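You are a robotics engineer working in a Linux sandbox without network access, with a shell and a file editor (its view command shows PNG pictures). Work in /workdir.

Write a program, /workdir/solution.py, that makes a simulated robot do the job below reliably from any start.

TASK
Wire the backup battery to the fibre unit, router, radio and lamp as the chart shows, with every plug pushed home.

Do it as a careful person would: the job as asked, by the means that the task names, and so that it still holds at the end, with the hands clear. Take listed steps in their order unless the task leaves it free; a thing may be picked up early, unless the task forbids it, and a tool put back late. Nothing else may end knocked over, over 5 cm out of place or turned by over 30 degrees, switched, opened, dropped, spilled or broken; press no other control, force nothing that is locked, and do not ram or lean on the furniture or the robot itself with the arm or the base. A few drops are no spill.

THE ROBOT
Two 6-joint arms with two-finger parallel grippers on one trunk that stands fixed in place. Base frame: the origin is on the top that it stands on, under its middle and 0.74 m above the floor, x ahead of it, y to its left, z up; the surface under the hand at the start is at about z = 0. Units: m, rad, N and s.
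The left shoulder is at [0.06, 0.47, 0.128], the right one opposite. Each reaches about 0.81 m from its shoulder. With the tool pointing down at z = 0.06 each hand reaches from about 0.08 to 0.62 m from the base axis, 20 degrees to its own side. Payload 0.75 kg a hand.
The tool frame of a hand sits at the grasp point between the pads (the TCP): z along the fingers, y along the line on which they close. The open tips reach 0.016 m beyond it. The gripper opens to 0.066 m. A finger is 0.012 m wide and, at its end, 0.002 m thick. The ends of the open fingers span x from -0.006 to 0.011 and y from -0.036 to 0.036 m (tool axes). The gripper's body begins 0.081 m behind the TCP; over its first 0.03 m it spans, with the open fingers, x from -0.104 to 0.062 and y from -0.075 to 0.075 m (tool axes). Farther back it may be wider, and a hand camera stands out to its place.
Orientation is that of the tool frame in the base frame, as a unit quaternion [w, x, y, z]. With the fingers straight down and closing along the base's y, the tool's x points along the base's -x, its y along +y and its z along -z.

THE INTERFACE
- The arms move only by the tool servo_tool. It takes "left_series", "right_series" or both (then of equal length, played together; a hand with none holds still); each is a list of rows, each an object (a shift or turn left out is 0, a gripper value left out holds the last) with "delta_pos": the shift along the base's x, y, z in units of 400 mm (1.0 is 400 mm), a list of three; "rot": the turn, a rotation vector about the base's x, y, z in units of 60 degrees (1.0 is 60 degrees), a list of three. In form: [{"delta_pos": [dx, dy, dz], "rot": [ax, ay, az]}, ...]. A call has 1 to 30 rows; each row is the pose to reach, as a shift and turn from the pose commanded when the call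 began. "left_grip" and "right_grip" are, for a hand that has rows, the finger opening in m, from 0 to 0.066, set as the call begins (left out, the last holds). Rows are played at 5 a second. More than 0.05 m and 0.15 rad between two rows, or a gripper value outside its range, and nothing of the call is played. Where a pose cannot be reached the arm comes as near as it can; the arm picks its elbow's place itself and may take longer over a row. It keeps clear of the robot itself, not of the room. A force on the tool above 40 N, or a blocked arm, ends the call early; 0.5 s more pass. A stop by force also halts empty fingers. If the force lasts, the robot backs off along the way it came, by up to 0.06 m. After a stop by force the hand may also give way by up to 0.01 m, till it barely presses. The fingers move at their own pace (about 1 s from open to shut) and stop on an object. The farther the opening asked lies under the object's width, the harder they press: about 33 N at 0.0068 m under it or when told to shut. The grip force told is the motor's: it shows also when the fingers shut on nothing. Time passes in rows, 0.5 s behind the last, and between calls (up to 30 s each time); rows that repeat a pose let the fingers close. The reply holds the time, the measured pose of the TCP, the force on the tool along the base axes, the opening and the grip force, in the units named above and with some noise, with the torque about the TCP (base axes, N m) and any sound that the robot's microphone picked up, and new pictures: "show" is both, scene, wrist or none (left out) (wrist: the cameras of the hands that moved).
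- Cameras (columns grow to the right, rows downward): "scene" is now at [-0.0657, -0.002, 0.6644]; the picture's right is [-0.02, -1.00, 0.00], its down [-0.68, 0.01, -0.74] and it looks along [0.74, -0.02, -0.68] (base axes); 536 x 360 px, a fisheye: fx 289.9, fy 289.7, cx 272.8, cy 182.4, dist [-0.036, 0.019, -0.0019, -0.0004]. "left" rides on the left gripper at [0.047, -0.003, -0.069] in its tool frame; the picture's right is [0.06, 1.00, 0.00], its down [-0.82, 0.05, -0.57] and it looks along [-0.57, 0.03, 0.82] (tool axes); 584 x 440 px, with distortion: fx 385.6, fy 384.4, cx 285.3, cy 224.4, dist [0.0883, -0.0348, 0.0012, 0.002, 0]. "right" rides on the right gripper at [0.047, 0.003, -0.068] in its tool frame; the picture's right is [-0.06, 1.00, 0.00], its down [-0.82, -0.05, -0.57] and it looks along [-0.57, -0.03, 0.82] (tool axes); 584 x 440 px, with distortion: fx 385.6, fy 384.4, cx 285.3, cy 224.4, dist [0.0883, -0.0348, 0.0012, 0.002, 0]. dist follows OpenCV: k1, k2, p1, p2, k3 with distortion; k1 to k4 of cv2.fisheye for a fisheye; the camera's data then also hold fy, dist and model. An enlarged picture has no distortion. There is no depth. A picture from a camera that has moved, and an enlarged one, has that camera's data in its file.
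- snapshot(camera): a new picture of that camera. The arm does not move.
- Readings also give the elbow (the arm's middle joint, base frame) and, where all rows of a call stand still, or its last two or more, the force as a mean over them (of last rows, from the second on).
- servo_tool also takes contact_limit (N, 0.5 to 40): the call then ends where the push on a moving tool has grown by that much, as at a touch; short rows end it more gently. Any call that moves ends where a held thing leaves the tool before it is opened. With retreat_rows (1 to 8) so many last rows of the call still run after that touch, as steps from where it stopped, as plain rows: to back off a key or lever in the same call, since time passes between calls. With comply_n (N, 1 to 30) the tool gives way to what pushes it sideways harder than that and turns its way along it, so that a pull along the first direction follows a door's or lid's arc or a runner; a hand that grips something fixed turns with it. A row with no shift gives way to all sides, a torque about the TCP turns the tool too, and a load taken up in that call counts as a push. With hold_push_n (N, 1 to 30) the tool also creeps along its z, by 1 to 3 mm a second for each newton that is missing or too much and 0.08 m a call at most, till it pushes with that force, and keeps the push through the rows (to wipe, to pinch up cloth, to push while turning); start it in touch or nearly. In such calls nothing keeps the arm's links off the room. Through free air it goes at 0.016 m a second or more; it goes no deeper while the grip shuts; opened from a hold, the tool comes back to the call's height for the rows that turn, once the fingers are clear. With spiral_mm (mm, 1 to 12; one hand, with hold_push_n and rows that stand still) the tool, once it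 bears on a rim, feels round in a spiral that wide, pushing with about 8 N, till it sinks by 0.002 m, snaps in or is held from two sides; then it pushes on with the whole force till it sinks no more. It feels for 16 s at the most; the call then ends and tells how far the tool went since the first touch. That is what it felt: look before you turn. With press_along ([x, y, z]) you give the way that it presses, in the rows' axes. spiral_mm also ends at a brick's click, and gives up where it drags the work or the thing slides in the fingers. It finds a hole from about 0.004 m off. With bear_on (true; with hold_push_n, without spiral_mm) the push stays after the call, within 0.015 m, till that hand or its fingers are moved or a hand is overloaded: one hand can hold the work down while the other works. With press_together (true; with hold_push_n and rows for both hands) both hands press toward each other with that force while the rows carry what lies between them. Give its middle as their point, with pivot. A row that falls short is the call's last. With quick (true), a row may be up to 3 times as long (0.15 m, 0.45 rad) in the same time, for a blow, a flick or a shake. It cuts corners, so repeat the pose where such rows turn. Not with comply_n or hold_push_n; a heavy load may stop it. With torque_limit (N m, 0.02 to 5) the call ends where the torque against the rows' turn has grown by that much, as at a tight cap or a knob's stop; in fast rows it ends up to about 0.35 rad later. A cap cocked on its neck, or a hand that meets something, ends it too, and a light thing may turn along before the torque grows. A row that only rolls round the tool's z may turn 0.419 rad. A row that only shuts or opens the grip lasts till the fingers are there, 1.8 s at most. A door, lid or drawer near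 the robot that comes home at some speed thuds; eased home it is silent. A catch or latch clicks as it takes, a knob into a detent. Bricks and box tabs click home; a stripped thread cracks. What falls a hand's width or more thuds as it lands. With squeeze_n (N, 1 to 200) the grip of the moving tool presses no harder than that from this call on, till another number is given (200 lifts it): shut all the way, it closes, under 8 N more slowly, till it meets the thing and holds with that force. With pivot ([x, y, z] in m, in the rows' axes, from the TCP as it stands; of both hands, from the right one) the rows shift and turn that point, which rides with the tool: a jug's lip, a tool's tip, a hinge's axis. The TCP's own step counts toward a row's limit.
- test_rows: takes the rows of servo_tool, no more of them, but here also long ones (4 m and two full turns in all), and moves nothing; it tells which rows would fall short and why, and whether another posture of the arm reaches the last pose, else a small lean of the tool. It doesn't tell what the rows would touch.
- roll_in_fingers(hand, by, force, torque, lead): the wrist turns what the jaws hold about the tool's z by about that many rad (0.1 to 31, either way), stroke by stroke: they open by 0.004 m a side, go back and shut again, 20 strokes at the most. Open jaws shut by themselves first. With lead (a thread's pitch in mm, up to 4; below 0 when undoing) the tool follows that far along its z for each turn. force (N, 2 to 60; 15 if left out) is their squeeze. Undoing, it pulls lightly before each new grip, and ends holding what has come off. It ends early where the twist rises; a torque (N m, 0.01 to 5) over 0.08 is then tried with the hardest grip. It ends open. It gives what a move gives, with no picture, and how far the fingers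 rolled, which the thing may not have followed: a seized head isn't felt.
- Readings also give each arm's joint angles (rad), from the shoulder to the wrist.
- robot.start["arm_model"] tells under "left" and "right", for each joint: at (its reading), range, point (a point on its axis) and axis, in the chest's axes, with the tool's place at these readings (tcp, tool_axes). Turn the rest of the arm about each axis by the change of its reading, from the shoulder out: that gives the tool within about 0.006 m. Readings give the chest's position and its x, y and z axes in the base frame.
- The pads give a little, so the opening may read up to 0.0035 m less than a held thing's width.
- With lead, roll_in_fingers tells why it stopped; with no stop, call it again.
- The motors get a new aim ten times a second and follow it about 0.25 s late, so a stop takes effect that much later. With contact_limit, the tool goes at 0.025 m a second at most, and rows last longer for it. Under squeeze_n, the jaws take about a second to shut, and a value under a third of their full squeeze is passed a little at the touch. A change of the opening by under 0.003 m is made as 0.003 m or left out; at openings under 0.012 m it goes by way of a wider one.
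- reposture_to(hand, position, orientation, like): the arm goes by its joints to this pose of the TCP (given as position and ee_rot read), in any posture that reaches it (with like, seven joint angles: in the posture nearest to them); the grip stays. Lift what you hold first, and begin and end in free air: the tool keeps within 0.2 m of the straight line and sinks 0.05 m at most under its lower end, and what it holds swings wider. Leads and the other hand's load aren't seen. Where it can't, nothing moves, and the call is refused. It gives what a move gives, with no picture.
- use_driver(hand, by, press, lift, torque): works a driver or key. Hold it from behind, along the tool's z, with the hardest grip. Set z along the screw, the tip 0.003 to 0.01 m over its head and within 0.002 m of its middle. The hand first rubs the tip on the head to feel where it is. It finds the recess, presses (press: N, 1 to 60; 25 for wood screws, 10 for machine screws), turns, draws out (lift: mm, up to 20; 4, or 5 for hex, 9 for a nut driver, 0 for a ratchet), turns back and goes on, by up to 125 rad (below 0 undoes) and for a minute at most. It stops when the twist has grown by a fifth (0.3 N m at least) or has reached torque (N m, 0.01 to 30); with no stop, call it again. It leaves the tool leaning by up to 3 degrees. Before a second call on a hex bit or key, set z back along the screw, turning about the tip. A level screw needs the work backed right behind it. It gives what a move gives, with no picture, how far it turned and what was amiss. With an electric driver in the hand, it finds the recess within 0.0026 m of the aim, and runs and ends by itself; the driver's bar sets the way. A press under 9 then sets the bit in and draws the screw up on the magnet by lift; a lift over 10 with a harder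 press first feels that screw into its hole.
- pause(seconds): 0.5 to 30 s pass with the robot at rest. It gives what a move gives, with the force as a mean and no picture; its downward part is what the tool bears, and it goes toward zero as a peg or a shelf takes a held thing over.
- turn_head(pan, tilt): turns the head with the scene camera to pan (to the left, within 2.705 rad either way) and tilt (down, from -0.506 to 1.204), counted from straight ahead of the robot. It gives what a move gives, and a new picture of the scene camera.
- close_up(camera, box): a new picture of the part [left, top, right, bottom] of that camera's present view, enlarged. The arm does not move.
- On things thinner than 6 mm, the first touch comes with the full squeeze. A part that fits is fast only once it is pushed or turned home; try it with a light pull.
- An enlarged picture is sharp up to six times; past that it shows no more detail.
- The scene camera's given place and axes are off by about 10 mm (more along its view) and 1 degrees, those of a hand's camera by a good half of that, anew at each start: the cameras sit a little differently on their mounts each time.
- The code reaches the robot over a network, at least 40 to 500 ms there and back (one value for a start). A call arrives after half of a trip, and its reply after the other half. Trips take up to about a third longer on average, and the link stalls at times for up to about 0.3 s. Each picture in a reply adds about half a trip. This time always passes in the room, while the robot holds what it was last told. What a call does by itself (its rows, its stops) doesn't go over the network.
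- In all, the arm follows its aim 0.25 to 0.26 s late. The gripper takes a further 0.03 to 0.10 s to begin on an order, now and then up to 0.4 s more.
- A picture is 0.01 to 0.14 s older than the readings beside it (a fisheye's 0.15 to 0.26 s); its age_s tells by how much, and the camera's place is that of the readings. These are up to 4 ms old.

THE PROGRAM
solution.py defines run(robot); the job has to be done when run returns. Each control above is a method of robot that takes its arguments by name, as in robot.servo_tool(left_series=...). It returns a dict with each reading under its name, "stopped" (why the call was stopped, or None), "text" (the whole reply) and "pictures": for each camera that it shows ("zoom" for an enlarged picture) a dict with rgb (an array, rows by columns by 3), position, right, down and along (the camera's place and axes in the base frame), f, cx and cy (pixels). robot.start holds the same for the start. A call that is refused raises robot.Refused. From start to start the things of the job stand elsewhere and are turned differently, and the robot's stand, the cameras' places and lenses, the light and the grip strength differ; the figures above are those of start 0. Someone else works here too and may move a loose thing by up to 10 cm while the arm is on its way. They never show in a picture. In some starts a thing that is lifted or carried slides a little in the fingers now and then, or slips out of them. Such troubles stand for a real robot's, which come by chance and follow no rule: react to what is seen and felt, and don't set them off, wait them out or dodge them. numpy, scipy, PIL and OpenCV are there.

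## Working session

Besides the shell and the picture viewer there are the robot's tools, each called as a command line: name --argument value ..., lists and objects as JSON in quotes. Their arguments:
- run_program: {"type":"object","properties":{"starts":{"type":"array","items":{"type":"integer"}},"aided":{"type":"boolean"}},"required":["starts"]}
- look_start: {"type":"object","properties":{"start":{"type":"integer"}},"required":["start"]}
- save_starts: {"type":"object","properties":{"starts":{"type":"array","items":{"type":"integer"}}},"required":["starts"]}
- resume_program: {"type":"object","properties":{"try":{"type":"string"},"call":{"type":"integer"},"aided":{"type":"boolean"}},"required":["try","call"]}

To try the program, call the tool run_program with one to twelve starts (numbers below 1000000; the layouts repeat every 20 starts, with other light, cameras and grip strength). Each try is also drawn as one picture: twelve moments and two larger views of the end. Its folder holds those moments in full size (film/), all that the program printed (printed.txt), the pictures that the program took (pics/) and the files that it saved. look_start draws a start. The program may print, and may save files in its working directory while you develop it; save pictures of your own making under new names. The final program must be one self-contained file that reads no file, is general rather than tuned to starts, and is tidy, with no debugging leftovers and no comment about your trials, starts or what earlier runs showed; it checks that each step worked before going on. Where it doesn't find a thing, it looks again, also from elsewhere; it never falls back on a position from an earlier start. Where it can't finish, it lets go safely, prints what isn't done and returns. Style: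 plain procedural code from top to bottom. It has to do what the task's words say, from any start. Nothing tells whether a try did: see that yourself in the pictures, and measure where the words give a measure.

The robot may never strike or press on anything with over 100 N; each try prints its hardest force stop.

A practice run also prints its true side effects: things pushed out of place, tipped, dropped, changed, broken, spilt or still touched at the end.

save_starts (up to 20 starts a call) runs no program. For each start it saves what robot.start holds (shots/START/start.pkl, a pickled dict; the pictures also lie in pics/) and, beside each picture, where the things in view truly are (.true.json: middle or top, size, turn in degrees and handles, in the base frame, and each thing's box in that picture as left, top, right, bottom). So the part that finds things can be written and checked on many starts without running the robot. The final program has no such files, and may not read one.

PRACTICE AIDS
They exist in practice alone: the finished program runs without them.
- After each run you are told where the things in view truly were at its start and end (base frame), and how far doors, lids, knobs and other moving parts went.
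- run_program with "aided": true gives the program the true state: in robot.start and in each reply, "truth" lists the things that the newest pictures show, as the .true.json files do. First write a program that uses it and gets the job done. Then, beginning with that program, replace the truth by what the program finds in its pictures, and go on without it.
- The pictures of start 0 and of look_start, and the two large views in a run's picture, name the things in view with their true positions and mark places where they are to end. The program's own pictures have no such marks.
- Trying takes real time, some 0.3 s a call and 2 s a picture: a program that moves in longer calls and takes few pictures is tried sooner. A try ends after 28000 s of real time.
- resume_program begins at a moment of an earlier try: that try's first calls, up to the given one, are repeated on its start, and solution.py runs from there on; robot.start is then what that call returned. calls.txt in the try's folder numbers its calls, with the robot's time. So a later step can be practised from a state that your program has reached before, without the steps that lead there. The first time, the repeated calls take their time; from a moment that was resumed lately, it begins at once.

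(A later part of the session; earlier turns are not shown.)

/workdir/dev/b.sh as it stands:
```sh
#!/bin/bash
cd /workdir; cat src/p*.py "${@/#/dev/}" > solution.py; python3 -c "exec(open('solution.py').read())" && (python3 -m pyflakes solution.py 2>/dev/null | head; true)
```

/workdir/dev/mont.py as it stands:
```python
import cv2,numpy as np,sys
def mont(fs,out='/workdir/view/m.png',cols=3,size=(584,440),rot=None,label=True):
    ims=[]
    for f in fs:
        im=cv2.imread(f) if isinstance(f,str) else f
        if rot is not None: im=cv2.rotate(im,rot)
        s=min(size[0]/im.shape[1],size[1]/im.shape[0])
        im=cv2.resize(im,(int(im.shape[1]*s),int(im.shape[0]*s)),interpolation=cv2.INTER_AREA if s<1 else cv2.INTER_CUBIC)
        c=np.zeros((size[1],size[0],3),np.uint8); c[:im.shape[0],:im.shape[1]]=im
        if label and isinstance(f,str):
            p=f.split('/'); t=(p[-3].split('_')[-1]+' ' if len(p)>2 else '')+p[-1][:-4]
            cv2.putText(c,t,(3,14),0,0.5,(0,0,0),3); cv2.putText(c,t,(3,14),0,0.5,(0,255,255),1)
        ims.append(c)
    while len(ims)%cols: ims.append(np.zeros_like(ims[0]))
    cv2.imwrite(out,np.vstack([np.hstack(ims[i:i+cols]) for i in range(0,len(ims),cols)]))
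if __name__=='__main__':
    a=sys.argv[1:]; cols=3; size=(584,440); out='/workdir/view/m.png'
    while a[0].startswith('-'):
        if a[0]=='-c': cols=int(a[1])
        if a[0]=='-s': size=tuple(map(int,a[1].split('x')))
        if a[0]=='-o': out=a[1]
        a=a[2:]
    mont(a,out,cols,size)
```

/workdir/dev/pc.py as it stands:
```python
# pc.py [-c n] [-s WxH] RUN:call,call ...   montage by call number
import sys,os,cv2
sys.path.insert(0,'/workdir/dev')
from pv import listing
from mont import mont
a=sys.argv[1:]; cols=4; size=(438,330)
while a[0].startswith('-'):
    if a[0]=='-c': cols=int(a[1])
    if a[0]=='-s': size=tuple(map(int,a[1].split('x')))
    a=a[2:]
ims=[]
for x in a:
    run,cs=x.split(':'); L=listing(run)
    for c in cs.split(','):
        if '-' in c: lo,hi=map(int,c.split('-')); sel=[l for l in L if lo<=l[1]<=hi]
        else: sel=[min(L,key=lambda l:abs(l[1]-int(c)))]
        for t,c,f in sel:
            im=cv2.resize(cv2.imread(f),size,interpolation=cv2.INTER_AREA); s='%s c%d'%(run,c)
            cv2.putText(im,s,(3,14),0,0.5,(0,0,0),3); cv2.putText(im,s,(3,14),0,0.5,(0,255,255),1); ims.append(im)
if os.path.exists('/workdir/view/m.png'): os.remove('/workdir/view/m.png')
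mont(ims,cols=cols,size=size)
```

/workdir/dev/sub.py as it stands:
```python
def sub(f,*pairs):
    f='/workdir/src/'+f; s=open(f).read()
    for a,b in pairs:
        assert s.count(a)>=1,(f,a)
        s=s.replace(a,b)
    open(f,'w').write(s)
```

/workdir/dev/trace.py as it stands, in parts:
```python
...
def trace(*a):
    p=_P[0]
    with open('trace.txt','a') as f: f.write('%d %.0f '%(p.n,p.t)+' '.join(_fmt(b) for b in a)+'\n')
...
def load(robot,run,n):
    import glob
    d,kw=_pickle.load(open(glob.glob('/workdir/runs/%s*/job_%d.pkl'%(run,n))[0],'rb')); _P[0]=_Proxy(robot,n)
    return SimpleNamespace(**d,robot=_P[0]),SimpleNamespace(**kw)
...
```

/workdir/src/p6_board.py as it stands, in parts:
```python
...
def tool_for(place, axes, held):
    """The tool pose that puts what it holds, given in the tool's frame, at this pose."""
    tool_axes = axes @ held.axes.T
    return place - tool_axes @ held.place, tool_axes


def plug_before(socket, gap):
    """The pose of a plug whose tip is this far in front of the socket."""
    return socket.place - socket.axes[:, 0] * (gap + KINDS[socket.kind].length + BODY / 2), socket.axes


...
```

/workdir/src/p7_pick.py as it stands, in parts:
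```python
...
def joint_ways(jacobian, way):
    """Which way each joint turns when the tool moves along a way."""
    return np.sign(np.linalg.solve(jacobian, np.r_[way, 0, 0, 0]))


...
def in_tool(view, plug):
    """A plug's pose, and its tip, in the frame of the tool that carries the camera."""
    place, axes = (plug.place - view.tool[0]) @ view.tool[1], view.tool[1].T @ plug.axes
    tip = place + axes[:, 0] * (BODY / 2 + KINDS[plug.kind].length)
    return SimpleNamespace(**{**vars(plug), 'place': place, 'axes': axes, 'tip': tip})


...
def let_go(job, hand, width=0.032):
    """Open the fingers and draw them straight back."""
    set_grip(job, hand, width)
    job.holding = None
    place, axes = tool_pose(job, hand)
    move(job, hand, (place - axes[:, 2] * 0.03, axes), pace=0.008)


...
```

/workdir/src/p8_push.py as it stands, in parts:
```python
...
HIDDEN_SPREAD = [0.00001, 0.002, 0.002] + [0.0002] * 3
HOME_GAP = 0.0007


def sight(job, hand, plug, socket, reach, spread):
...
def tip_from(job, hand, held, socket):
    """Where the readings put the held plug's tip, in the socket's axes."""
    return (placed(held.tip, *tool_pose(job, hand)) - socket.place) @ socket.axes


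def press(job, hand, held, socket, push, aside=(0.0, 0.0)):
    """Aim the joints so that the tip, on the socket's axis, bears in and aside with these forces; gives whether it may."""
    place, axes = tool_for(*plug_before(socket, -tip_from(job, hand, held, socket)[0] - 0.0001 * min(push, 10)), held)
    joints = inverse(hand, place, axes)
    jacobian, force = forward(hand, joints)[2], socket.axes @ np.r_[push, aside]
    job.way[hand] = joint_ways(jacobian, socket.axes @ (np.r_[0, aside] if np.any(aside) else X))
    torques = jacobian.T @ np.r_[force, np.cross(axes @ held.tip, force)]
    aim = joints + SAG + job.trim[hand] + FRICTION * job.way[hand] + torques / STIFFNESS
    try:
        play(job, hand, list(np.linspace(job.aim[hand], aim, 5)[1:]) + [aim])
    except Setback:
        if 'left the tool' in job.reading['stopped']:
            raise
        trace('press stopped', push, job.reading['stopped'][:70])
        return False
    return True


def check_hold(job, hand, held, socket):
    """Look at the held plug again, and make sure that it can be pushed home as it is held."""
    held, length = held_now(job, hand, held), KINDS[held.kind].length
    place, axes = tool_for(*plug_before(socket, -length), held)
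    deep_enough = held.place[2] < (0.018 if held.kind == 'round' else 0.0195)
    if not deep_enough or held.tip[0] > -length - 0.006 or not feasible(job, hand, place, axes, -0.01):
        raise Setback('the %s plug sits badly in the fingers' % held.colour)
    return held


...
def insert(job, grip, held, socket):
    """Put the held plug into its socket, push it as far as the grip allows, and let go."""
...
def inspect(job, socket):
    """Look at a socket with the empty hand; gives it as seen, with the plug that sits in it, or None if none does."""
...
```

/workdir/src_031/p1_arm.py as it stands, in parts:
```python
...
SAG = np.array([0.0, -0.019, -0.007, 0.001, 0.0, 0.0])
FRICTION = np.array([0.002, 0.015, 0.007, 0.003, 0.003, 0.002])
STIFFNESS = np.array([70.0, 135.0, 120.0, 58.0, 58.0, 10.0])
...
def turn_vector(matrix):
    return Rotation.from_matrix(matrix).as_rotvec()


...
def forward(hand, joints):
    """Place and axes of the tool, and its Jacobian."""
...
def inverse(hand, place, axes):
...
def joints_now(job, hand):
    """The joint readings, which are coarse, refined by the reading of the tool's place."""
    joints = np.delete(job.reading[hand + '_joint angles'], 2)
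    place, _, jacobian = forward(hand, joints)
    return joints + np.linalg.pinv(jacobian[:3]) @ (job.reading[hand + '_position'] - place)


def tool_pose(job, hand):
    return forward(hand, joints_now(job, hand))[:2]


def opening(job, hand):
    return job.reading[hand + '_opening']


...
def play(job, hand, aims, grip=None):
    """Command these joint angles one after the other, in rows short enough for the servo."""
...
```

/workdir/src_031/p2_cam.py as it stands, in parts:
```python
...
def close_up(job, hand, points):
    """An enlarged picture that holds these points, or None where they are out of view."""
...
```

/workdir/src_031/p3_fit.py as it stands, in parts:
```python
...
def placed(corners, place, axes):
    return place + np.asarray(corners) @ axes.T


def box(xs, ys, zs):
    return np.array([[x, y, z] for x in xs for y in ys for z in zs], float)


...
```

View /workdir/view/m.png

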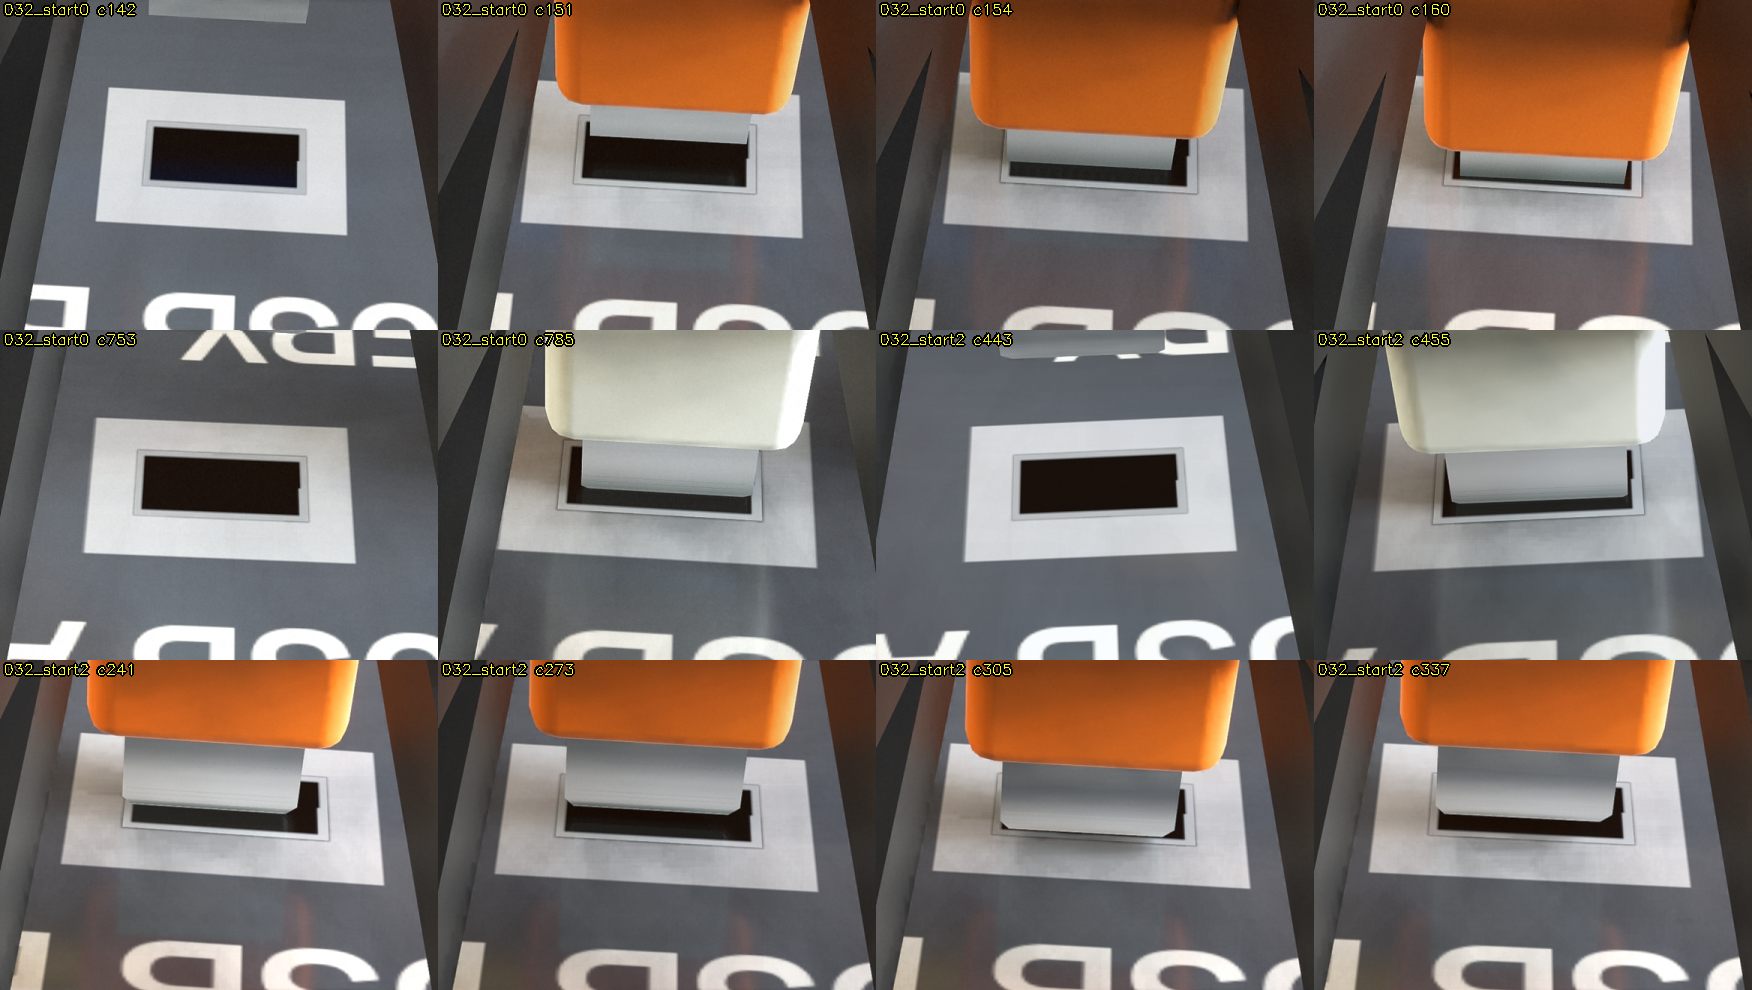

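```bash
cd /workdir; cat > dev/sf.py <<'E'
# forces estimated from the joints' deflection
exec(open('/workdir/dev/off.py').read())
np.set_printoptions(precision=1,suppress=True,linewidth=220)
S=np.loadtxt(glob.glob('/workdir/runs/%s*/servo.txt'%sys.argv[1])[0]); a,b=int(sys.argv[2]),int(sys.argv[3])
for r in S[(S[:,0]>=a)&(S[:,0]<=b)]:
    h='left' if r[1]>0 else 'right'; aim,q,F,M,way,trim=r[3:9],r[9:15],r[15:18],r[18:21],r[21:27],r[27:33]
    p,ax,J=forward(h,q)
    tq=(aim-SAG-trim-q)*STIFFNESS; 
    W=np.linalg.solve(J.T,tq-FRICTION*STIFFNESS*way)
    print(int(r[0]),h[0],int(r[2]),'p',p*1000,'rot',np.degrees(turn_vector(ax@np.diag([1,-1,-1.]))),'tq',np.round(tq,2).tolist(),'way',way.astype(int),'trim',trim*1000,'Fest',W[:3],np.round(W[3:],2).tolist(),'F',F)
E
awk '$1>=866 && $1<=921' runs/032_start0/trace.txt | cut -c1-170; python3 dev/sf.py 032_start0 860 918
```

```text
866 1384  sight 0.9525 miss [6.307 -0.15 -1.53] gap 3.841 [0.1066 3.497 -0.671] at [320 -95.8 40.87] [-2.996 -2.416 0.3685] F [18.8 13.3 -2.1]
866 1384 drive 8 1.51 True slid -0.098
868 1386 held 0.9891 [-4.342 -0.052 13.27] [-26.57 -0.5064 20.25] [0.1688 17.43 1.109] 0.011
869 1386  sight 0.9189 miss [7.104 -0.2727 -1.82] gap 3.322 [-0.008 3.724 -1.839] at [320 -96.16 41.05] [-2.994 -2.416 0.3711] F [27.9 18.4 -2.8]
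869 1386 drive 11 1.51 True slid -0.041
871 1388 held 0.9899 [-4.245 -0.125 13.25] [-26.45 -0.7731 20.29] [0.2403 17.59 1.582] 0.011
872 1388  sight 0.871 miss [7.132 -0.2666 -1.816] gap 3.166 [-0.1565 4.068 -2.621] at [320 -96.11 41.07] [-2.992 -2.416 0.3733] F [32.6 20.6 -1.8]
872 1388 drive 14 1.51 True slid 0.057
874 1390 held 0.9737 [-2.671 -0.1497 13.09] [-24.74 -0.9065 20.53] [0.2696 18.62 1.85] 0.011
875 1390  sight 0.9216 miss [6.898 -0.3422 -1.654] gap 2.992 [-0.045 4.672 -3.246] at [320 -96.03 40.93] [-2.988 -2.416 0.3765] F [29.3 13.5 -4.7]
875 1390 drive 17 1.51 True slid 1.624
876 1392 press stopped 20 stopped in row 5 (right hand): the force on the tool passed its limit 
877 1392 held 0.9871 [-0.6898 0.002 12.69] [-22.91 -0.5825 19.69] [0.2232 17.48 1.426] 0.011
878 1392  sight 0.9589 miss [8.685 -0.568 -2.069] gap 2.22 [0.028 2.974 -3.043] at [320 -96.26 41.16] [-2.987 -2.416 0.3787] F [-7.8 -7.4 -4.2]
878 1392 drive 20 1.51 True slid 3.645
881 1398 == connect 9 V 1398
883 1400 inspect 9 V {'hand': 'right', 'facing': 180, 'pitch': 18, 'roll': 0, 'lean': 10, 'cost': np.float64(33.658811498213154)} 0.9918 [8.62 2.33 -3.034] [-0.030 3.015 
884 1400  sight 0.964 miss [8.618 -0.4318 -2.011] gap 2.227 [-0.032 3.015 -1.141] at [320.2 -98.6 39.13] [-3.006 -2.43 0.3586] F [2.1 1.2 4.2]
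892 1421 behind 0.006 [1.352 0.2985 -1.059]
892 1421  behind 8 [6.77 1.043 2.294] [-7.5 -6.5 0.5]
893 1422   aside [6.785 0.7957 1.755] [0.000 -3.5 2.1]
894 1424  behind 12 [6.754 0.5876 1.662] [22.4 14.4 -2.9]
895 1426   aside [6.717 0.5472 1.498] [-6.4 -9.3 0.2]
896 1427  behind 15 [7.252 1.432 1.094] [28.7 14.9 -3.2]
897 1429  behind 18 [7.422 1.986 1.684] [32.3 16.8 -3.2]
898 1431   aside [7.312 1.076 1.113] [-0.1 -5.2 2.5]
899 1432 press stopped 18 stopped in row 5 (right hand): the force on the tool passed its limit 
899 1432  behind end [7.768 1.619 1.08] [-4.9 -4.5 0.7]
902 1438 == connect 9 V 1438
904 1439 inspect 9 V {'hand': 'right', 'facing': 180, 'pitch': 18, 'roll': 0, 'lean': 10, 'cost': np.float64(33.658811498213154)} 0.9928 [9.509 1.951 -2.753] [0.031 -0.92
905 1439  sight 0.9292 miss [9.507 -0.6832 -1.933] gap 2.686 [0.029 -0.9224 -3.8] at [320.1 -98.46 39.33] [-3.005 -2.43 0.3595] F [-2.6 -3.7 2.7]
911 1451 behind 0.006 [0.8513 -1.151 1.273]
911 1451  behind 8 [7.051 2.08 -0.6114] [10.1 9.2 0.6]
912 1453  behind 12 [7.06 2.207 0.065] [14.4 5.2 0.1]
913 1455  behind 15 [7.063 2.312 0.4641] [21.1 8.1 0.4]
914 1456  behind 18 [7.18 2.485 0.6429] [29.5 12.3 -0.1]
915 1458   aside [7.321 2.082 0.6697] [-0.6 -6.5 2.2]
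916 1460 press stopped 18 stopped in row 5 (right hand): the force on the tool passed its limit 
916 1460  behind end [7.578 2.322 0.1175] [-6.5 -5.1 0.2]
919 1465 == connect 9 V 1465
921 1467 inspect 9 V {'hand': 'right', 'facing': 180, 'pitch': 18, 'roll': 0, 'lean': 10, 'cost': np.float64(33.658811498213154)} 0.9933 [10.18 1.514 -3.045] [0.042 -1.24
861 r 0 p [346.2 -94.6  53.6] rot [-3.1 11.2  0.3] tq [1.9, -1.48, 0.01, 0.56, 0.85, 0.01] way [ 1 -1 -1 -1  1  1] trim [ 3.  -1.8 -1.5 -1.1  2.9  1.3] Fest [-3.8  1.1 -0.1] [-0.23, 0.28, 0.04] F [11.3  7.3 -6.7]
864 r 0 p [343.9 -95.1  53.6] rot [-3.1 11.4 -0.2] tq [3.08, -0.98, 2.01, 1.18, 0.82, -0.07] way [ 1 -1  1  1 -1  1] trim [ 3.  -1.8 -1.5 -1.1  2.9  1.3] Fest [-5.1  3.  -0.4] [-0.63, 0.46, 0.2] F [18.8 13.3 -2.1]
867 r 0 p [343.  -96.   53.6] rot [-2.9 11.3 -0.7] tq [4.46, -0.57, 2.3, 1.63, 1.53, -0.11] way [ 1 -1  1  1 -1  1] trim [ 3.  -1.8 -1.5 -1.1  2.9  1.3] Fest [-6.2  5.8  0.5] [-1.39, 1.02, 0.36] F [27.9 18.4 -2.8]
870 r 0 p [342.8 -96.4  53.8] rot [-2.7 11.1 -1. ] tq [5.64, -0.06, 2.55, 2.09, 2.27, -0.14] way [ 1 -1  1  1 -1  1] trim [ 3.  -1.8 -1.5 -1.1  2.9  1.3] Fest [-6.6  8.9  1.4] [-2.21, 1.76, 0.52] F [32.6 20.6 -1.8]
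873 r 0 p [341.5 -96.5  54.2] rot [-2.8 11.5 -1.4] tq [6.81, 0.16, 3.22, 2.22, 2.37, -0.19] way [ 1 -1  1  1 -1  1] trim [ 3.  -1.8 -1.5 -1.1  2.9  1.3] Fest [-10.3   8.    0.4] [-2.02, 1.25, 0.57] F [29.3 13.5 -4.7]
876 r 1 p [337.9 -96.3  53.2] rot [-2.8 12.  -1.6] tq [7.87, 0.24, 3.56, 2.25, 2.58, -0.22] way [ 1 -1  1  1 -1  1] trim [ 3.  -1.8 -1.5 -1.1  2.9  1.3] Fest [-12.7   8.3   0.4] [-2.2, 0.97, 0.68] F [-7.8 -7.4 -4.2]
879 r 0 p [338.1 -95.5  53.9] rot [-3.1 11.2 -0.1] tq [0.17, -1.98, 1.07, 0.21, -0.3, -0.05] way [ 1 -1  1  1 -1  1] trim [ 3.  -1.8 -1.5 -1.1  2.9  1.3] Fest [-1.  -1.2 -0.7] [0.36, -0.2, 0.01] F [ 7.4 10.4 -9.3]
880 r 0 p [338.9 -94.2  61.6] rot [-2.3 10.5  0.4] tq [0.15, 0.19, 1.17, 0.2, -0.26, 0.02] way [ 1 -1  1  1 -1  1] trim [ 3.  -1.8 -1.5 -1.1  2.9  1.3] Fest [ 3.4  4.2 -3.2] [-0.78, 0.75, 0.11] F [ 5.2  5.1 -3.4]
881 r 0 p [346.6 -88.5 100.8] rot [-1.4  9.6  0.8] tq [-0.37, -1.17, 2.1, 0.29, -0.28, 0.03] way [-1 -1 -1  1  1  1] trim [ 3.  -1.8 -1.5 -1.1  2.9  1.3] Fest [-10.5 -13.2  -8.3] [2.97, -2.0, -0.46] F [ 1.4  1.5 -6.5]
882 r 0 p [367.4 -98.9  86.2] rot [ 7.6 14.9  1.5] tq [0.01, 3.57, 3.08, 0.46, -0.48, -0.06] way [-1  1  1  1 -1 -1] trim [ 3.  -1.8 -1.5 -1.1  2.9  1.3] Fest [-6.8 -6.  -6.5] [1.72, -1.01, -0.55] F [2.1 1.2 4.2]
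885 r 0 p [366.8 -99.1  84.4] rot [ 7.4 15.1  1.4] tq [0.03, 3.14, 2.91, 0.34, -0.51, -0.06] way [-1  1  1  1 -1 -1] trim [ 3.  -1.8 -1.5 -1.1  2.9  1.3] Fest [-7.3 -6.3 -5.8] [1.7, -1.22, -0.58] F [-3.1 -3.4  1.3]
886 r 0 p [369.8 -98.2  63.3] rot [10.6 14.3  2.1] tq [0.19, 4.05, 2.53, 0.4, -0.31, -0.08] way [ 1  1  1  1 -1 -1] trim [ 3.  -1.8 -1.5 -1.1  2.9  1.3] Fest [-2.6 -2.3 -5.3] [0.92, -0.19, -0.21] F [2.1 0.9 4.3]
887 r 0 p [365.5 -98.9  56.9] rot [10.6 14.8  1.9] tq [0.37, 2.73, 1.77, 0.06, 0.14, -0.04] way [ 1  1  1  1 -1 -1] trim [ 3.  -1.8 -1.5 -1.1  2.9  1.3] Fest [-1.8 -1.4 -1.4] [0.05, -0.11, -0.01] F [5.8 4.6 1.4]
888 r 0 p [359.8 -99.6  52.7] rot [10.  15.4  2.2] tq [0.14, 1.89, 1.29, 0.15, -0.02, -0.02] way [ 1  1  1  1 -1 -1] trim [ 4.7  0.8  2.4 -2.1  5.6  0.4] Fest [-1.8 -1.9 -0. ] [0.25, -0.25, -0.11] F [7.6 6.9 0.2]
889 r 0 p [357.7 -99.2  60.3] rot [10.5 14.8  2.3] tq [0.18, -0.2, 1.65, 0.2, -0.33, -0.03] way [ 1 -1  1  1 -1 -1] trim [ 4.7  0.3  4.2 -2.3  6.9  0.4] Fest [ 0.6  0.8 -3.8] [0.09, 0.22, 0.03] F [11.3 10.2 -1.8]
890 r 0 p [ 355.9 -100.2   56.1] rot [10.2 15.2  2.2] tq [0.1, 3.35, 0.59, 0.16, -0.04, -0.03] way [ 1  1  1  1 -1 -1] trim [ 4.9  7.1  7.6 -2.1  5.6 -0.1] Fest [ 4.5  4.1 -1. ] [-0.81, 1.0, 0.41] F [ 0.4 -0.6  2.9]
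891 r 0 p [ 354.9 -101.    51.3] rot [ 9.6 15.6  2.2] tq [0.02, 2.06, 0.49, 0.3, -0.1, -0.03] way [ 1  1  1  1 -1 -1] trim [ 4.6 12.   6.6 -2.2  6.8 -0.6] Fest [1.8 1.3 0.6] [-0.21, 0.45, 0.14] F [-5.2 -5.5  0.4]
892 r 0 p [ 354.4 -101.1   51. ] rot [ 9.6 15.8  2.2] tq [0.1, 1.8, 0.82, 0.13, -0.36, -0.02] way [ 1  1  1  1 -1 -1] trim [ 3.8 12.1  5.1 -1.1  7.4 -1. ] Fest [-0.8 -0.7 -0.1] [0.21, -0.31, -0.11] F [-7.5 -6.5  0.5]
893 r 0 p [ 354.4 -100.7   50.5] rot [ 9.6 15.8  2.5] tq [1.43, 2.52, 0.49, 0.42, -0.26, 0.03] way [ 1  1 -1  1 -1 -1] trim [ 3.8 12.1  5.1 -1.1  7.4 -1. ] Fest [-6.4 -2.2 -2.6] [0.72, -0.97, -0.43] F [ 0.  -3.5  2.1]
894 r 0 p [ 354.4 -101.2   50.4] rot [ 9.6 15.7  1.5] tq [3.32, -1.04, 2.91, 1.02, 0.85, -0.09] way [ 1 -1  1  1 -1  1] trim [ 3.8 12.1  5.1 -1.1  7.4 -1. ] Fest [-8.8 -0.2 -1.7] [0.24, -0.23, 0.01] F [22.4 14.4 -2.9]
895 r 0 p [ 354.5 -100.8   50.1] rot [ 9.6 15.9  2. ] tq [1.48, 2.37, 0.52, 0.31, -0.26, -0.04] way [ 1  1 -1  1 -1 -1] trim [ 3.8 12.1  5.1 -1.1  7.4 -1. ] Fest [-6.8 -2.7 -2.5] [0.76, -1.13, -0.39] F [-6.4 -9.3  0.2]
896 r 0 p [ 354.  -102.1   49.6] rot [ 9.7 16.   1.5] tq [5.01, -0.79, 3.49, 1.16, 1.46, -0.04] way [ 1 -1  1  1 -1  1] trim [ 3.8 12.1  5.1 -1.1  7.4 -1. ] Fest [-11.8   1.5  -1.3] [-0.33, -0.26, 0.12] F [28.7 14.9 -3.2]
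897 r 0 p [ 353.8 -102.8   50.2] rot [ 9.8 16.   1.3] tq [6.27, -0.16, 3.86, 1.41, 2.01, -0.05] way [ 1 -1  1  1 -1  1] trim [ 3.8 12.1  5.1 -1.1  7.4 -1. ] Fest [-12.6   3.9  -1.3] [-0.9, 0.18, 0.36] F [32.3 16.8 -3.2]
898 r 0 p [ 353.9 -101.4   49.8] rot [ 9.5 15.8  1.9] tq [1.55, 2.5, 0.07, 0.48, -0.15, -0.01] way [ 1  1 -1  1 -1  1] trim [ 3.8 12.1  5.1 -1.1  7.4 -1. ] Fest [-4.7 -0.4 -1.8] [0.39, -0.56, -0.18] F [-0.1 -5.2  2.5]
899 r 1 p [ 353.5 -102.4   49.5] rot [ 9.5 16.1  1.2] tq [7.22, -0.54, 5.29, 1.97, 2.17, -0.11] way [ 1 -1  1  1 -1  1] trim [ 3.8 12.1  5.1 -1.1  7.4 -1. ] Fest [-20.4  -1.   -2.4] [0.45, -0.75, -0.12] F [-4.9 -4.5  0.7]
900 r 0 p [ 353.7 -101.8   49.6] rot [ 9.6 15.9  1.6] tq [0.42, -1.79, 0.71, 0.02, -0.48, -0.05] way [ 1 -1  1  1 -1  1] trim [ 3.8 12.1  5.1 -1.1  7.4 -1. ] Fest [ 0.1  1.  -0.9] [-0.06, -0.26, 0.04] F [ 4.   2.4 -2.4]
901 r 0 p [350.6 -99.3  50. ] rot [ 9.5 15.8  2.2] tq [-0.22, -1.67, 0.75, 0.13, -0.49, -0.05] way [ 1 -1  1  1 -1  1] trim [ 3.8 12.1  5.1 -1.1  7.4 -1. ] Fest [ 1.1  0.1 -1.2] [0.2, 0.01, 0.01] F [ 7.1  5.2 -3.5]
902 r 0 p [ 357.  -103.4   79.8] rot [ 9.2 16.   2.6] tq [-0.43, -1.98, -0.36, -0.06, -0.34, 0.02] way [-1 -1 -1 -1  1  1] trim [ 3.8 12.1  5.1 -1.1  7.4 -1. ] Fest [-2.6 -2.8 -2.2] [0.98, -0.68, -0.4] F [-1.4  0.4 -6.1]
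903 r 0 p [ 361.3 -101.4   75.3] rot [ 6.4 16.4  1.9] tq [0.01, 1.71, 1.03, -0.05, -0.67, 0.01] way [ 1  1  1 -1 -1 -1] trim [ 3.8 12.1  5.1 -1.1  7.4 -1. ] Fest [-2.6 -2.4 -1.3] [0.87, -0.7, -0.36] F [-2.6 -3.7  2.7]
906 r 0 p [ 361.2 -101.4   74.8] rot [ 6.4 16.4  1.8] tq [-0.0, 1.7, 0.84, -0.06, -0.56, 0.01] way [ 1  1  1 -1 -1 -1] trim [ 3.8 12.1  5.1 -1.1  7.4 -1. ] Fest [-1.5 -1.5 -0.7] [0.61, -0.46, -0.26] F [2.1 2.1 3.4]
907 r 0 p [ 363.1 -102.6   50.6] rot [ 9.5 15.8  2.5] tq [-0.09, 2.18, 0.97, 0.34, -0.62, -0.02] way [ 1  1  1  1 -1 -1] trim [ 3.8 12.1  5.1 -1.1  7.4 -1. ] Fest [-0.8 -1.  -1.5] [0.62, -0.31, -0.23] F [1.1 0.2 3.9]
908 r 0 p [ 359.8 -102.4   50.6] rot [ 9.7 15.7  2.5] tq [0.01, -1.81, 0.92, 0.2, -0.44, -0.0] way [ 1 -1  1  1 -1 -1] trim [ 3.8 12.1  5.1 -1.1  7.4 -1. ] Fest [-0.2 -0.3 -1. ] [0.25, -0.17, -0.12] F [11.   9.5 -1.2]
909 r 0 p [ 358.3 -102.2   51.1] rot [ 9.7 15.8  2.6] tq [0.16, -2.35, 2.0, 0.19, -0.82, 0.06] way [ 1 -1  1  1 -1  1] trim [ 2.9 12.9  5.4 -0.9  5.1 -0.2] Fest [-6.9 -5.9 -2.7] [1.56, -1.65, -0.77] F [10.2  8.8 -2.4]
910 r 0 p [ 354.1 -102.1   50.3] rot [ 9.6 15.7  2.3] tq [-0.02, -2.08, 1.35, 0.26, -0.56, -0.01] way [ 1 -1  1  1 -1  1] trim [ 3.  11.8 10.3 -0.8 -0.4  1.6] Fest [-2.8 -2.9 -1.6] [0.9, -0.68, -0.34] F [11.7 10.5 -3. ]
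911 r 0 p [ 354.  -101.4   50.5] rot [ 9.8 15.5  2.3] tq [-0.03, -1.85, 0.89, 0.19, -0.11, 0.0] way [ 1 -1  1  1 -1  1] trim [ 1.9 11.5 12.4 -0.  -3.7 -0.1] Fest [ 0.6 -0.  -0.2] [-0.01, 0.17, 0.05] F [10.1  9.2  0.6]
912 r 0 p [ 354.  -102.1   51. ] rot [ 9.9 15.7  1.5] tq [3.6, -0.23, 1.0, 0.79, 1.66, 0.0] way [ 1 -1  1  1 -1  1] trim [ 1.9 11.5 12.4 -0.  -3.7 -0.1] Fest [ 2.1 10.6  1.8] [-2.58, 2.11, 1.13] F [14.4  5.2  0.1]
913 r 0 p [ 354.  -102.5   51.3] rot [ 9.9 15.8  1. ] tq [5.16, 0.13, 2.02, 1.23, 2.19, -0.08] way [ 1 -1  1  1 -1  1] trim [ 1.9 11.5 12.4 -0.  -3.7 -0.1] Fest [-2.4 10.2  1.1] [-2.39, 1.98, 1.14] F [21.1  8.1  0.4]
914 r 0 p [ 353.9 -102.7   51.4] rot [ 9.9 15.9  1. ] tq [6.33, 0.42, 2.65, 1.46, 2.64, -0.06] way [ 1 -1  1  1 -1  1] trim [ 1.9 11.5 12.4 -0.  -3.7 -0.1] Fest [-5.1 10.7  1. ] [-2.55, 1.97, 1.18] F [29.5 12.3 -0.1]
915 r 0 p [ 353.8 -102.    51.3] rot [ 9.8 16.1  1.3] tq [1.89, 3.11, -1.44, 0.15, 0.67, -0.02] way [ 1  1 -1  1  1  1] trim [ 1.9 11.5 12.4 -0.  -3.7 -0.1] Fest [3.5 7.8 0.6] [-1.77, 1.0, 0.73] F [-0.6 -6.5  2.2]
916 r 1 p [ 353.6 -102.6   50.6] rot [10.  16.2  0.9] tq [7.55, 0.18, 3.63, 1.54, 2.96, -0.04] way [ 1 -1  1  1 -1  1] trim [ 1.9 11.5 12.4 -0.  -3.7 -0.1] Fest [-10.7   8.6   0.8] [-2.26, 1.23, 0.95] F [-6.5 -5.1  0.2]
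917 r 0 p [ 353.4 -102.    50.4] rot [ 9.8 15.7  1.5] tq [0.5, -0.99, -1.01, -0.04, 0.33, -0.02] way [ 1 -1  1  1 -1  1] trim [ 1.9 11.5 12.4 -0.  -3.7 -0.1] Fest [10.4 10.5  2.3] [-2.5, 2.1, 1.12] F [5.2 2.4 0. ]
918 r 0 p [350.9 -99.2  50.7] rot [ 9.8 15.6  2.1] tq [-0.1, -1.02, -0.79, 0.04, 0.38, -0.02] way [ 1 -1  1  1 -1  1] trim [ 1.9 11.5 12.4 -0.  -3.7 -0.1] Fest [10.4  8.9  2.2] [-2.16, 2.18, 1.03] F [ 0.2  1.1 -4.5]
```

```bash
cd /workdir; grep -a -i -h -o ".\{60\}\(click\|sound\|heard\|thud\).\{60\}" runs/*/printed.txt runs/*/calls.txt runs/*/trace.txt 2>/dev/null | head; cat runs/032_start0/printed.txt | tail -30 | cut -c1-300; ls runs/032_start0 | grep -v job_; awk '$1>=876 && $1<=1040' runs/032_start0/trace.txt | grep -a "sight\|connect" | cut -c1-150; cat dev/driver.py 2>/dev/null
```

```text
Setback: the white plug cannot be taken this way
Setback: the white plug cannot be taken this way
Setback: the white plug cannot be taken this way
Setback: the white plug cannot be taken this way
Setback: the white plug cannot be taken this way
Setback: the yellow plug cannot be taken this way
Setback: the yellow plug cannot be taken this way
Setback: the yellow plug cannot be taken this way
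Setback: the yellow plug cannot be taken this way
Setback: the yellow plug cannot be taken this way
Setback: the yellow plug cannot be taken this way
Setback: the yellow plug cannot be taken this way
Setback: the blue plug cannot be taken this way
All eight plugs are home.
calls.txt
film
film.png
pics
printed.txt
servo.txt
solution.py
trace.txt
878 1392  sight 0.9589 miss [8.685 -0.568 -2.069] gap 2.22 [0.028 2.974 -3.043] at [320 -96.26 41.16] [-2.987 -2.416 0.3787] F [-7.8 -7.4 -4.2]
881 1398 == connect 9 V 1398
884 1400  sight 0.964 miss [8.618 -0.4318 -2.011] gap 2.227 [-0.032 3.015 -1.141] at [320.2 -98.6 39.13] [-3.006 -2.43 0.3586] F [2.1 1.2 4.2]
902 1438 == connect 9 V 1438
905 1439  sight 0.9292 miss [9.507 -0.6832 -1.933] gap 2.686 [0.029 -0.9224 -3.8] at [320.1 -98.46 39.33] [-3.005 -2.43 0.3595] F [-2.6 -3.7 2.7]
919 1465 == connect 9 V 1465
922 1467  sight 0.8841 miss [10.18 -0.7907 -2.133] gap 2.485 [0.041 -1.249 -3.852] at [320.1 -98.14 39.22] [-3.004 -2.431 0.3593] F [-3.2 -3.6 1.6]
937 1495 == connect 9 V 1495
940 1496  sight 0.9405 miss [10.07 -0.7271 -2.002] gap 2.132 [0.022 -0.6845 -3.839] at [320.1 -98.24 39.09] [-3.005 -2.43 0.3597] F [2.1 1.4 3.6]
954 1522 == connect 9 V 1522
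957 1524  sight 0.9202 miss [10.12 -0.6974 -1.997] gap 1.848 [-0.009 0.2458 -3.76] at [320.1 -98.06 39.14] [-3.005 -2.43 0.3595] F [2.7 2.3 4.3]
971 1549 == connect 12 V 1549
974 1551  sight 0.9838 miss [10.86 -0.4779 -0.9076] gap 0.3835 [-0.012 -1.854 0.5786] at [316.5 -47.68 36.46] [-3.343 -2.406 1.102] F [2.2 1 4.7]
974 1551 == connect router 1551
977 1554  sight 0.9197 miss [9.302 -0.080 -0.2468] gap 0.4834 [0.007 -0.5852 -1.521] at [319 -229.3 39.83] [-3.422 -1.554 0.8289] F [1.2 1 4.2]
977 1554 == connect fibre unit 1554
980 1557  sight 0.9518 miss [9.782 -0.1221 -0.075] gap 0.2237 [0.005 -2.001 -0.4861] at [317 -376.2 41.66] [-3.762 -1.385 1.383] F [0.4 0.3 3.9]
980 1557 == connect radio 1557
987 1573  sight 0.7906 miss [5.607 -0.1462 0.9556] gap 0.7113 [-0.064 -4.45 1.537] at [315.8 174.7 37.76] [0.4223 -4.72 -0.052] F [2.1 -0.6 3.6]
1002 1602 == connect radio 1602
1005 1604  sight 0.7877 miss [4.897 -0.2537 0.9234] gap 0.5823 [-0.003 -0.3786 0.7188] at [315.9 174.7 37.41] [0.4268 -4.719 -0.048] F [1.2 -0.2 3.5]
1005 1604 == connect lamp 1604
1008 1607  sight 0.8943 miss [9.384 0.095 -0.2473] gap 0.027 [0.002 0.5794 0.5549] at [317.6 322.9 38.15] [0.7758 -3.144 0.1415] F [1.6 0.5 3.6]
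1008 1607 == connect USB B 1607
1011 1611  sight 0.6902 miss [6.986 0.3671 1.221] gap 0.4449 [0.012 0.2423 3.363] at [314.2 48.48 37.31] [-0.1904 -4.467 0.4463] F [-1.9 2.9 2.1]
1011 1611 == connect USB A 1611
1014 1613  sight 0.6961 miss [7.291 -0.2934 1.459] gap 0.1026 [0.004 -0.9029 0.095] at [313.4 -1.681 37.34] [-0.5862 -3.971 0.5769] F [-0.7 0.8 2.9]
1014 1613 == connect 9 V 1613
1021 1629  sight 0.9067 miss [11.12 -0.8218 -2.056] gap 1.318 [0.041 -1.226 -3.899] at [320.1 -98.44 39.5] [-3.004 -2.431 0.3596] F [-0.3 -0.4 3]
1021 1629 == connect 12 V 1629
1024 1632  sight 0.9728 miss [10.45 -0.3747 -0.6991] gap 0.392 [-0.010 -1.659 0.5671] at [316.5 -47.95 36.34] [-3.342 -2.407 1.102] F [1.8 0.2 4.9]
1024 1632 == connect router 1632
1027 1634  sight 0.9821 miss [9.897 -0.106 -0.5578] gap 0.4049 [0.011 -0.9719 -1.43] at [319 -229.3 40.15] [-3.422 -1.554 0.8291] F [1.2 1.5 3.5]
1027 1634 == connect fibre unit 1634
1030 1638  sight 0.9587 miss [9.363 -0.1481 0.1548] gap 0.2329 [0.004 -1.578 -0.5083] at [317 -375.9 41.4] [-3.762 -1.384 1.383] F [0.3 0.3 3.9]
1030 1638 == connect radio 1638
1037 1653  sight 0.7894 miss [4.991 -0.2571 0.8236] gap 0.5637 [-0.006 -0.3895 0.6185] at [315.9 174.8 37.5] [0.4229 -4.72 -0.051] F [0.9 0.4 3]
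1037 1653 == connect lamp 1653
1040 1656  sight 0.9387 miss [9.539 0.1327 -0.3765] gap 0.018 [0.002 0.6427 0.5244] at [317.6 322.9 38.47] [0.7756 -3.145 0.1416] F [0.7 0.4 3.2]
```

```bash
cd /workdir; python3 dev/pc.py 032_start0:866,872,878,884,905,922,940,957,1021,1020,1023,1024
```

```text
(no output)
```

View /workdir/view/m.png

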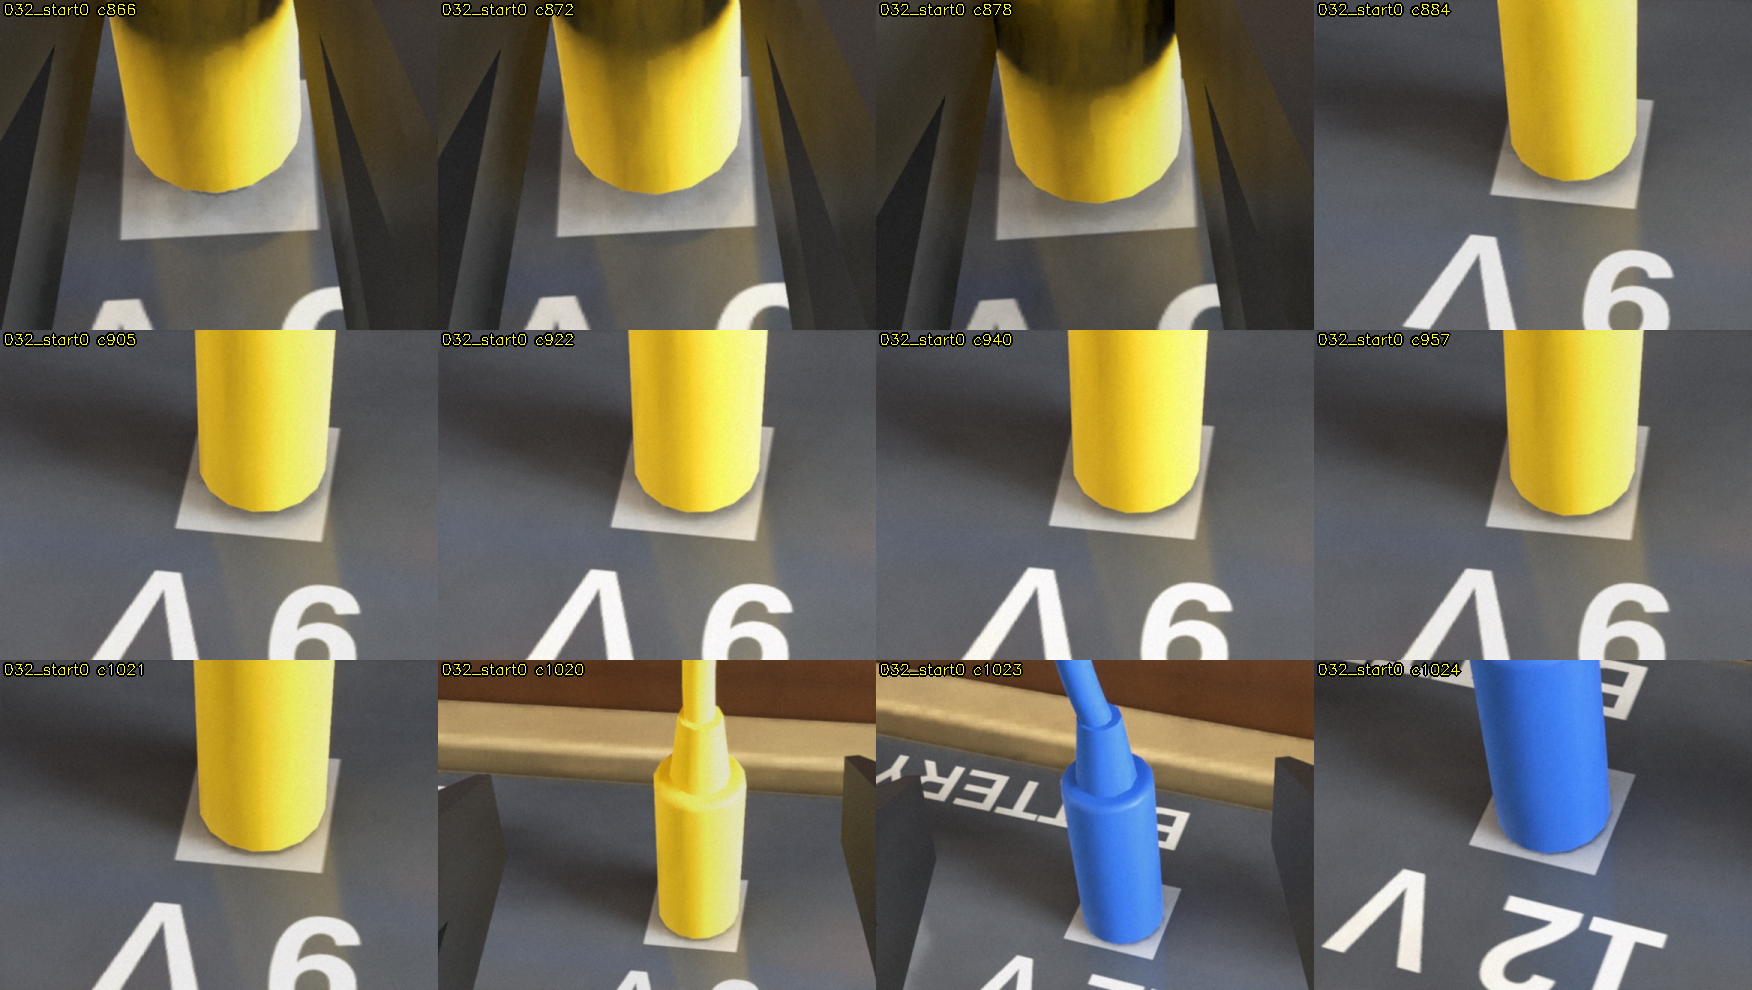

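```bash
cd /workdir; cp -r src src_032; python3 - <<'E'
import sys; sys.path.insert(0,'dev')
from sub import sub
s=open('src/p8_push.py').read()
a=s.index('def press('); b=s.index('def check_hold(')
s=s[:a]+'''def bear(job, hand, held, socket, joints, forces):
    """Aim so far beyond these joint angles that the plug bears with each force in turn; gives whether the arm allows it."""
    _, axes, jacobian = forward(hand, joints)
    lever = np.cross(axes @ held.tip, socket.axes[:, 0])
    aims = [joints + SAG + jacobian.T @ np.r_[socket.axes @ force, lever * force[0]] / STIFFNESS for force in forces]
    try:
        play(job, hand, list(np.linspace(job.aim[hand], aims[0], 5)[1:-1]) + aims + aims[-1:])
    except Setback:
        if 'left the tool' in job.reading['stopped']:
            raise
        trace('press stopped', forces[0], job.reading['stopped'][:70])
        return False
    return True


def press(job, hand, held, socket, push, aside=(0.0, 0.0)):
    """Push along the socket's axis, with the whole arm ready to follow."""
    place, axes = tool_for(*plug_before(socket, -tip_from(job, hand, held, socket)[0] - 0.0001 * min(push, 10)), held)
    joints = inverse(hand, place, axes)
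    job.way[hand] = joint_ways(forward(hand, joints)[2], X)
    return bear(job, hand, held, socket, joints + job.trim[hand] + FRICTION * job.way[hand], [np.r_[push, aside]])


def wiggle(job, hand, held, socket, push):
    """Push from where the arm stands, with a small circling force that keeps the plug from jamming."""
    forces = [np.array([push, WIGGLE * np.cos(angle), WIGGLE * np.sin(angle)]) for angle in np.arange(16) * np.pi / 4]
    return bear(job, hand, held, socket, joints_now(job, hand), forces + [push * X])


def relax(job, hand):
    play(job, hand, list(np.linspace(job.aim[hand], joints_now(job, hand) + SAG, 5)[1:]))


'''+s[b:]
s=s.replace("HOME_GAP = 0.0007\n","HOME_GAP = 0.0007\nWIGGLE = 2.5\n")
open('src/p8_push.py','w').write(s)
E
cat > dev/driver.py <<'E'
def run(robot):
    job,k=load(robot,'032_start0',892); job.reading=job.robot.pause(seconds=0.5)
    hand,held,seen='right',k.held,k.seen
    def tr(tag):
        try:
            now=in_tool(SimpleNamespace(tool=tool_pose(job,hand)),seen.plug)
            view=close_up(job,hand,placed(box([0.0],*[(-0.014,0.014)]*2),seen.place,seen.axes))
        except Setback as e: print(e)
        trace(tag,tip_from(job,hand,held,seen)*1000,job.reading[hand+'_contact_force'],opening(job,hand))
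    tr('start')
    for push in (12,18,24,30):
        press(job,hand,held,seen,6.0); tr('press')
        ok=wiggle(job,hand,held,seen,push); print(job.reading['text'][:300]); print([k for k in job.reading]); tr('wiggle %d'%push)
        if not ok: break
    relax(job,hand); tr('relax')
    let_go(job,hand,0.026)
    inspect(job,job.sockets['9 V'])
E
dev/b.sh trace.py driver.py
```

```text
(no output)
```

resume_program --try "032_start0" --call 892

```text
start 0: the program ran to its end; ended at 1447 s after 21 calls; force stops 6, the hardest at 40 N; side effects: none; picture: runs/033_start0/film.png
truly, at the start (base frame, m): yellow lead middle [0.447, -0.094, 0.003]; yellow round plug middle [0.478, 0.149, 0.006], turned 7.0 degrees; yellow round plug middle [0.386, -0.333, 0.006], turned 170.0 degrees; blue lead middle [0.4, -0.004, 0.004]; blue round plug middle [0.407, 0.242, 0.006], turned 3.0 degrees; blue round plug middle [0.424, -0.248, 0.006], turned -162.0 degrees; white lead middle [0.516, -0.017, 0.003]; white flat plug middle [0.485, -0.26, 0.005], turned 173.0 degrees; white small flat plug middle [0.548, 0.226, 0.005], turned -7.0 degrees; orange lead middle [0.457, 0.096, 0.003]; orange flat plug middle [0.377, -0.128, 0.005], turned 148.0 degrees
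truly, at the end (base frame, m): yellow lead middle [0.439, -0.244, 0.019]; yellow round plug middle [0.332, -0.096, 0.042], turned 86.0 degrees; blue lead middle [0.43, -0.155, 0.016]; blue round plug middle [0.329, -0.045, 0.042], turned 90.0 degrees; white lead middle [0.452, 0.082, 0.02]; white flat plug middle [0.33, 0.005, 0.043], turned 90.0 degrees; white small flat plug middle [0.331, 0.181, 0.041], turned 91.0 degrees; orange lead middle [0.441, 0.186, 0.019]; orange flat plug middle [0.33, 0.056, 0.043], turned 93.0 degrees
time_s: 1428.8
left_position: [0.4195, 0.46, 0.2143]
left_ee_rot: [-0.007, 0.643, 0.766, -0.003]
left_contact_force: [-0.5, 0.5, -0.3]
left_moment: [0.01, -0.03, 0.0]
left_opening: 0.0359
left_grasp_force: 0.1
left_joint angles: [0.03, 0.012, 0.0, 1.604, -0.005, 1.541, -1.368]
left_elbow: [0.1231, 0
['stopped', 'text', 'time_s', 'left_position', 'left_ee_rot', 'left_contact_force', 'left_moment', 'left_opening', 'left_grasp_force', 'left_joint angles', 'left_elbow', 'right_position', 'right_ee_rot', 'right_contact_force', 'right_moment', 'right_opening', 'right_grasp_force', 'right_joint angles', 'right_elbow', "right joints allow a turn about the tool's z of", 'chest position', 'chest axes', 'head pan, tilt', 'stops so far', 'pictures']
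time_s: 1435.8
left_position: [0.4195, 0.46, 0.2143]
left_ee_rot: [-0.007, 0.643, 0.766, -0.003]
left_contact_force: [-0.7, 0.8, -0.3]
left_moment: [-0.02, 0.01, 0.02]
left_opening: 0.0359
left_grasp_force: 0.0
left_joint angles: [0.03, 0.012, 0.0, 1.604, -0.005, 1.541, -1.368]
left_elbow: [0.1231, 
['stopped', 'text', 'time_s', 'left_position', 'left_ee_rot', 'left_contact_force', 'left_moment', 'left_opening', 'left_grasp_force', 'left_joint angles', 'left_elbow', 'right_position', 'right_ee_rot', 'right_contact_force', 'right_moment', 'right_opening', 'right_grasp_force', 'right_joint angles', 'right_elbow', "right joints allow a turn about the tool's z of", 'chest position', 'chest axes', 'head pan, tilt', 'stops so far', 'pictures']
time_s: 1439.7
left_position: [0.4195, 0.46, 0.2143]
left_ee_rot: [-0.007, 0.643, 0.766, -0.003]
left_contact_force: [0.4, -1.1, 0.1]
left_moment: [-0.02, 0.01, -0.01]
left_opening: 0.0359
left_grasp_force: 0.0
left_joint angles: [0.03, 0.012, 0.0, 1.604, -0.005, 1.541, -1.368]
left_elbow: [0.1231, 
['stopped', 'text', 'time_s', 'left_position', 'left_ee_rot', 'left_contact_force', 'left_moment', 'left_opening', 'left_grasp_force', 'left_joint angles', 'left_elbow', 'right_position', 'right_ee_rot', 'right_contact_force', 'right_moment', 'right_opening', 'right_grasp_force', 'right_joint angles', 'right_elbow', "right joints allow a turn about the tool's z of", 'chest position', 'chest axes', 'head pan, tilt', 'stops so far', 'stopped in row 5 (right hand)', 'pictures']
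```

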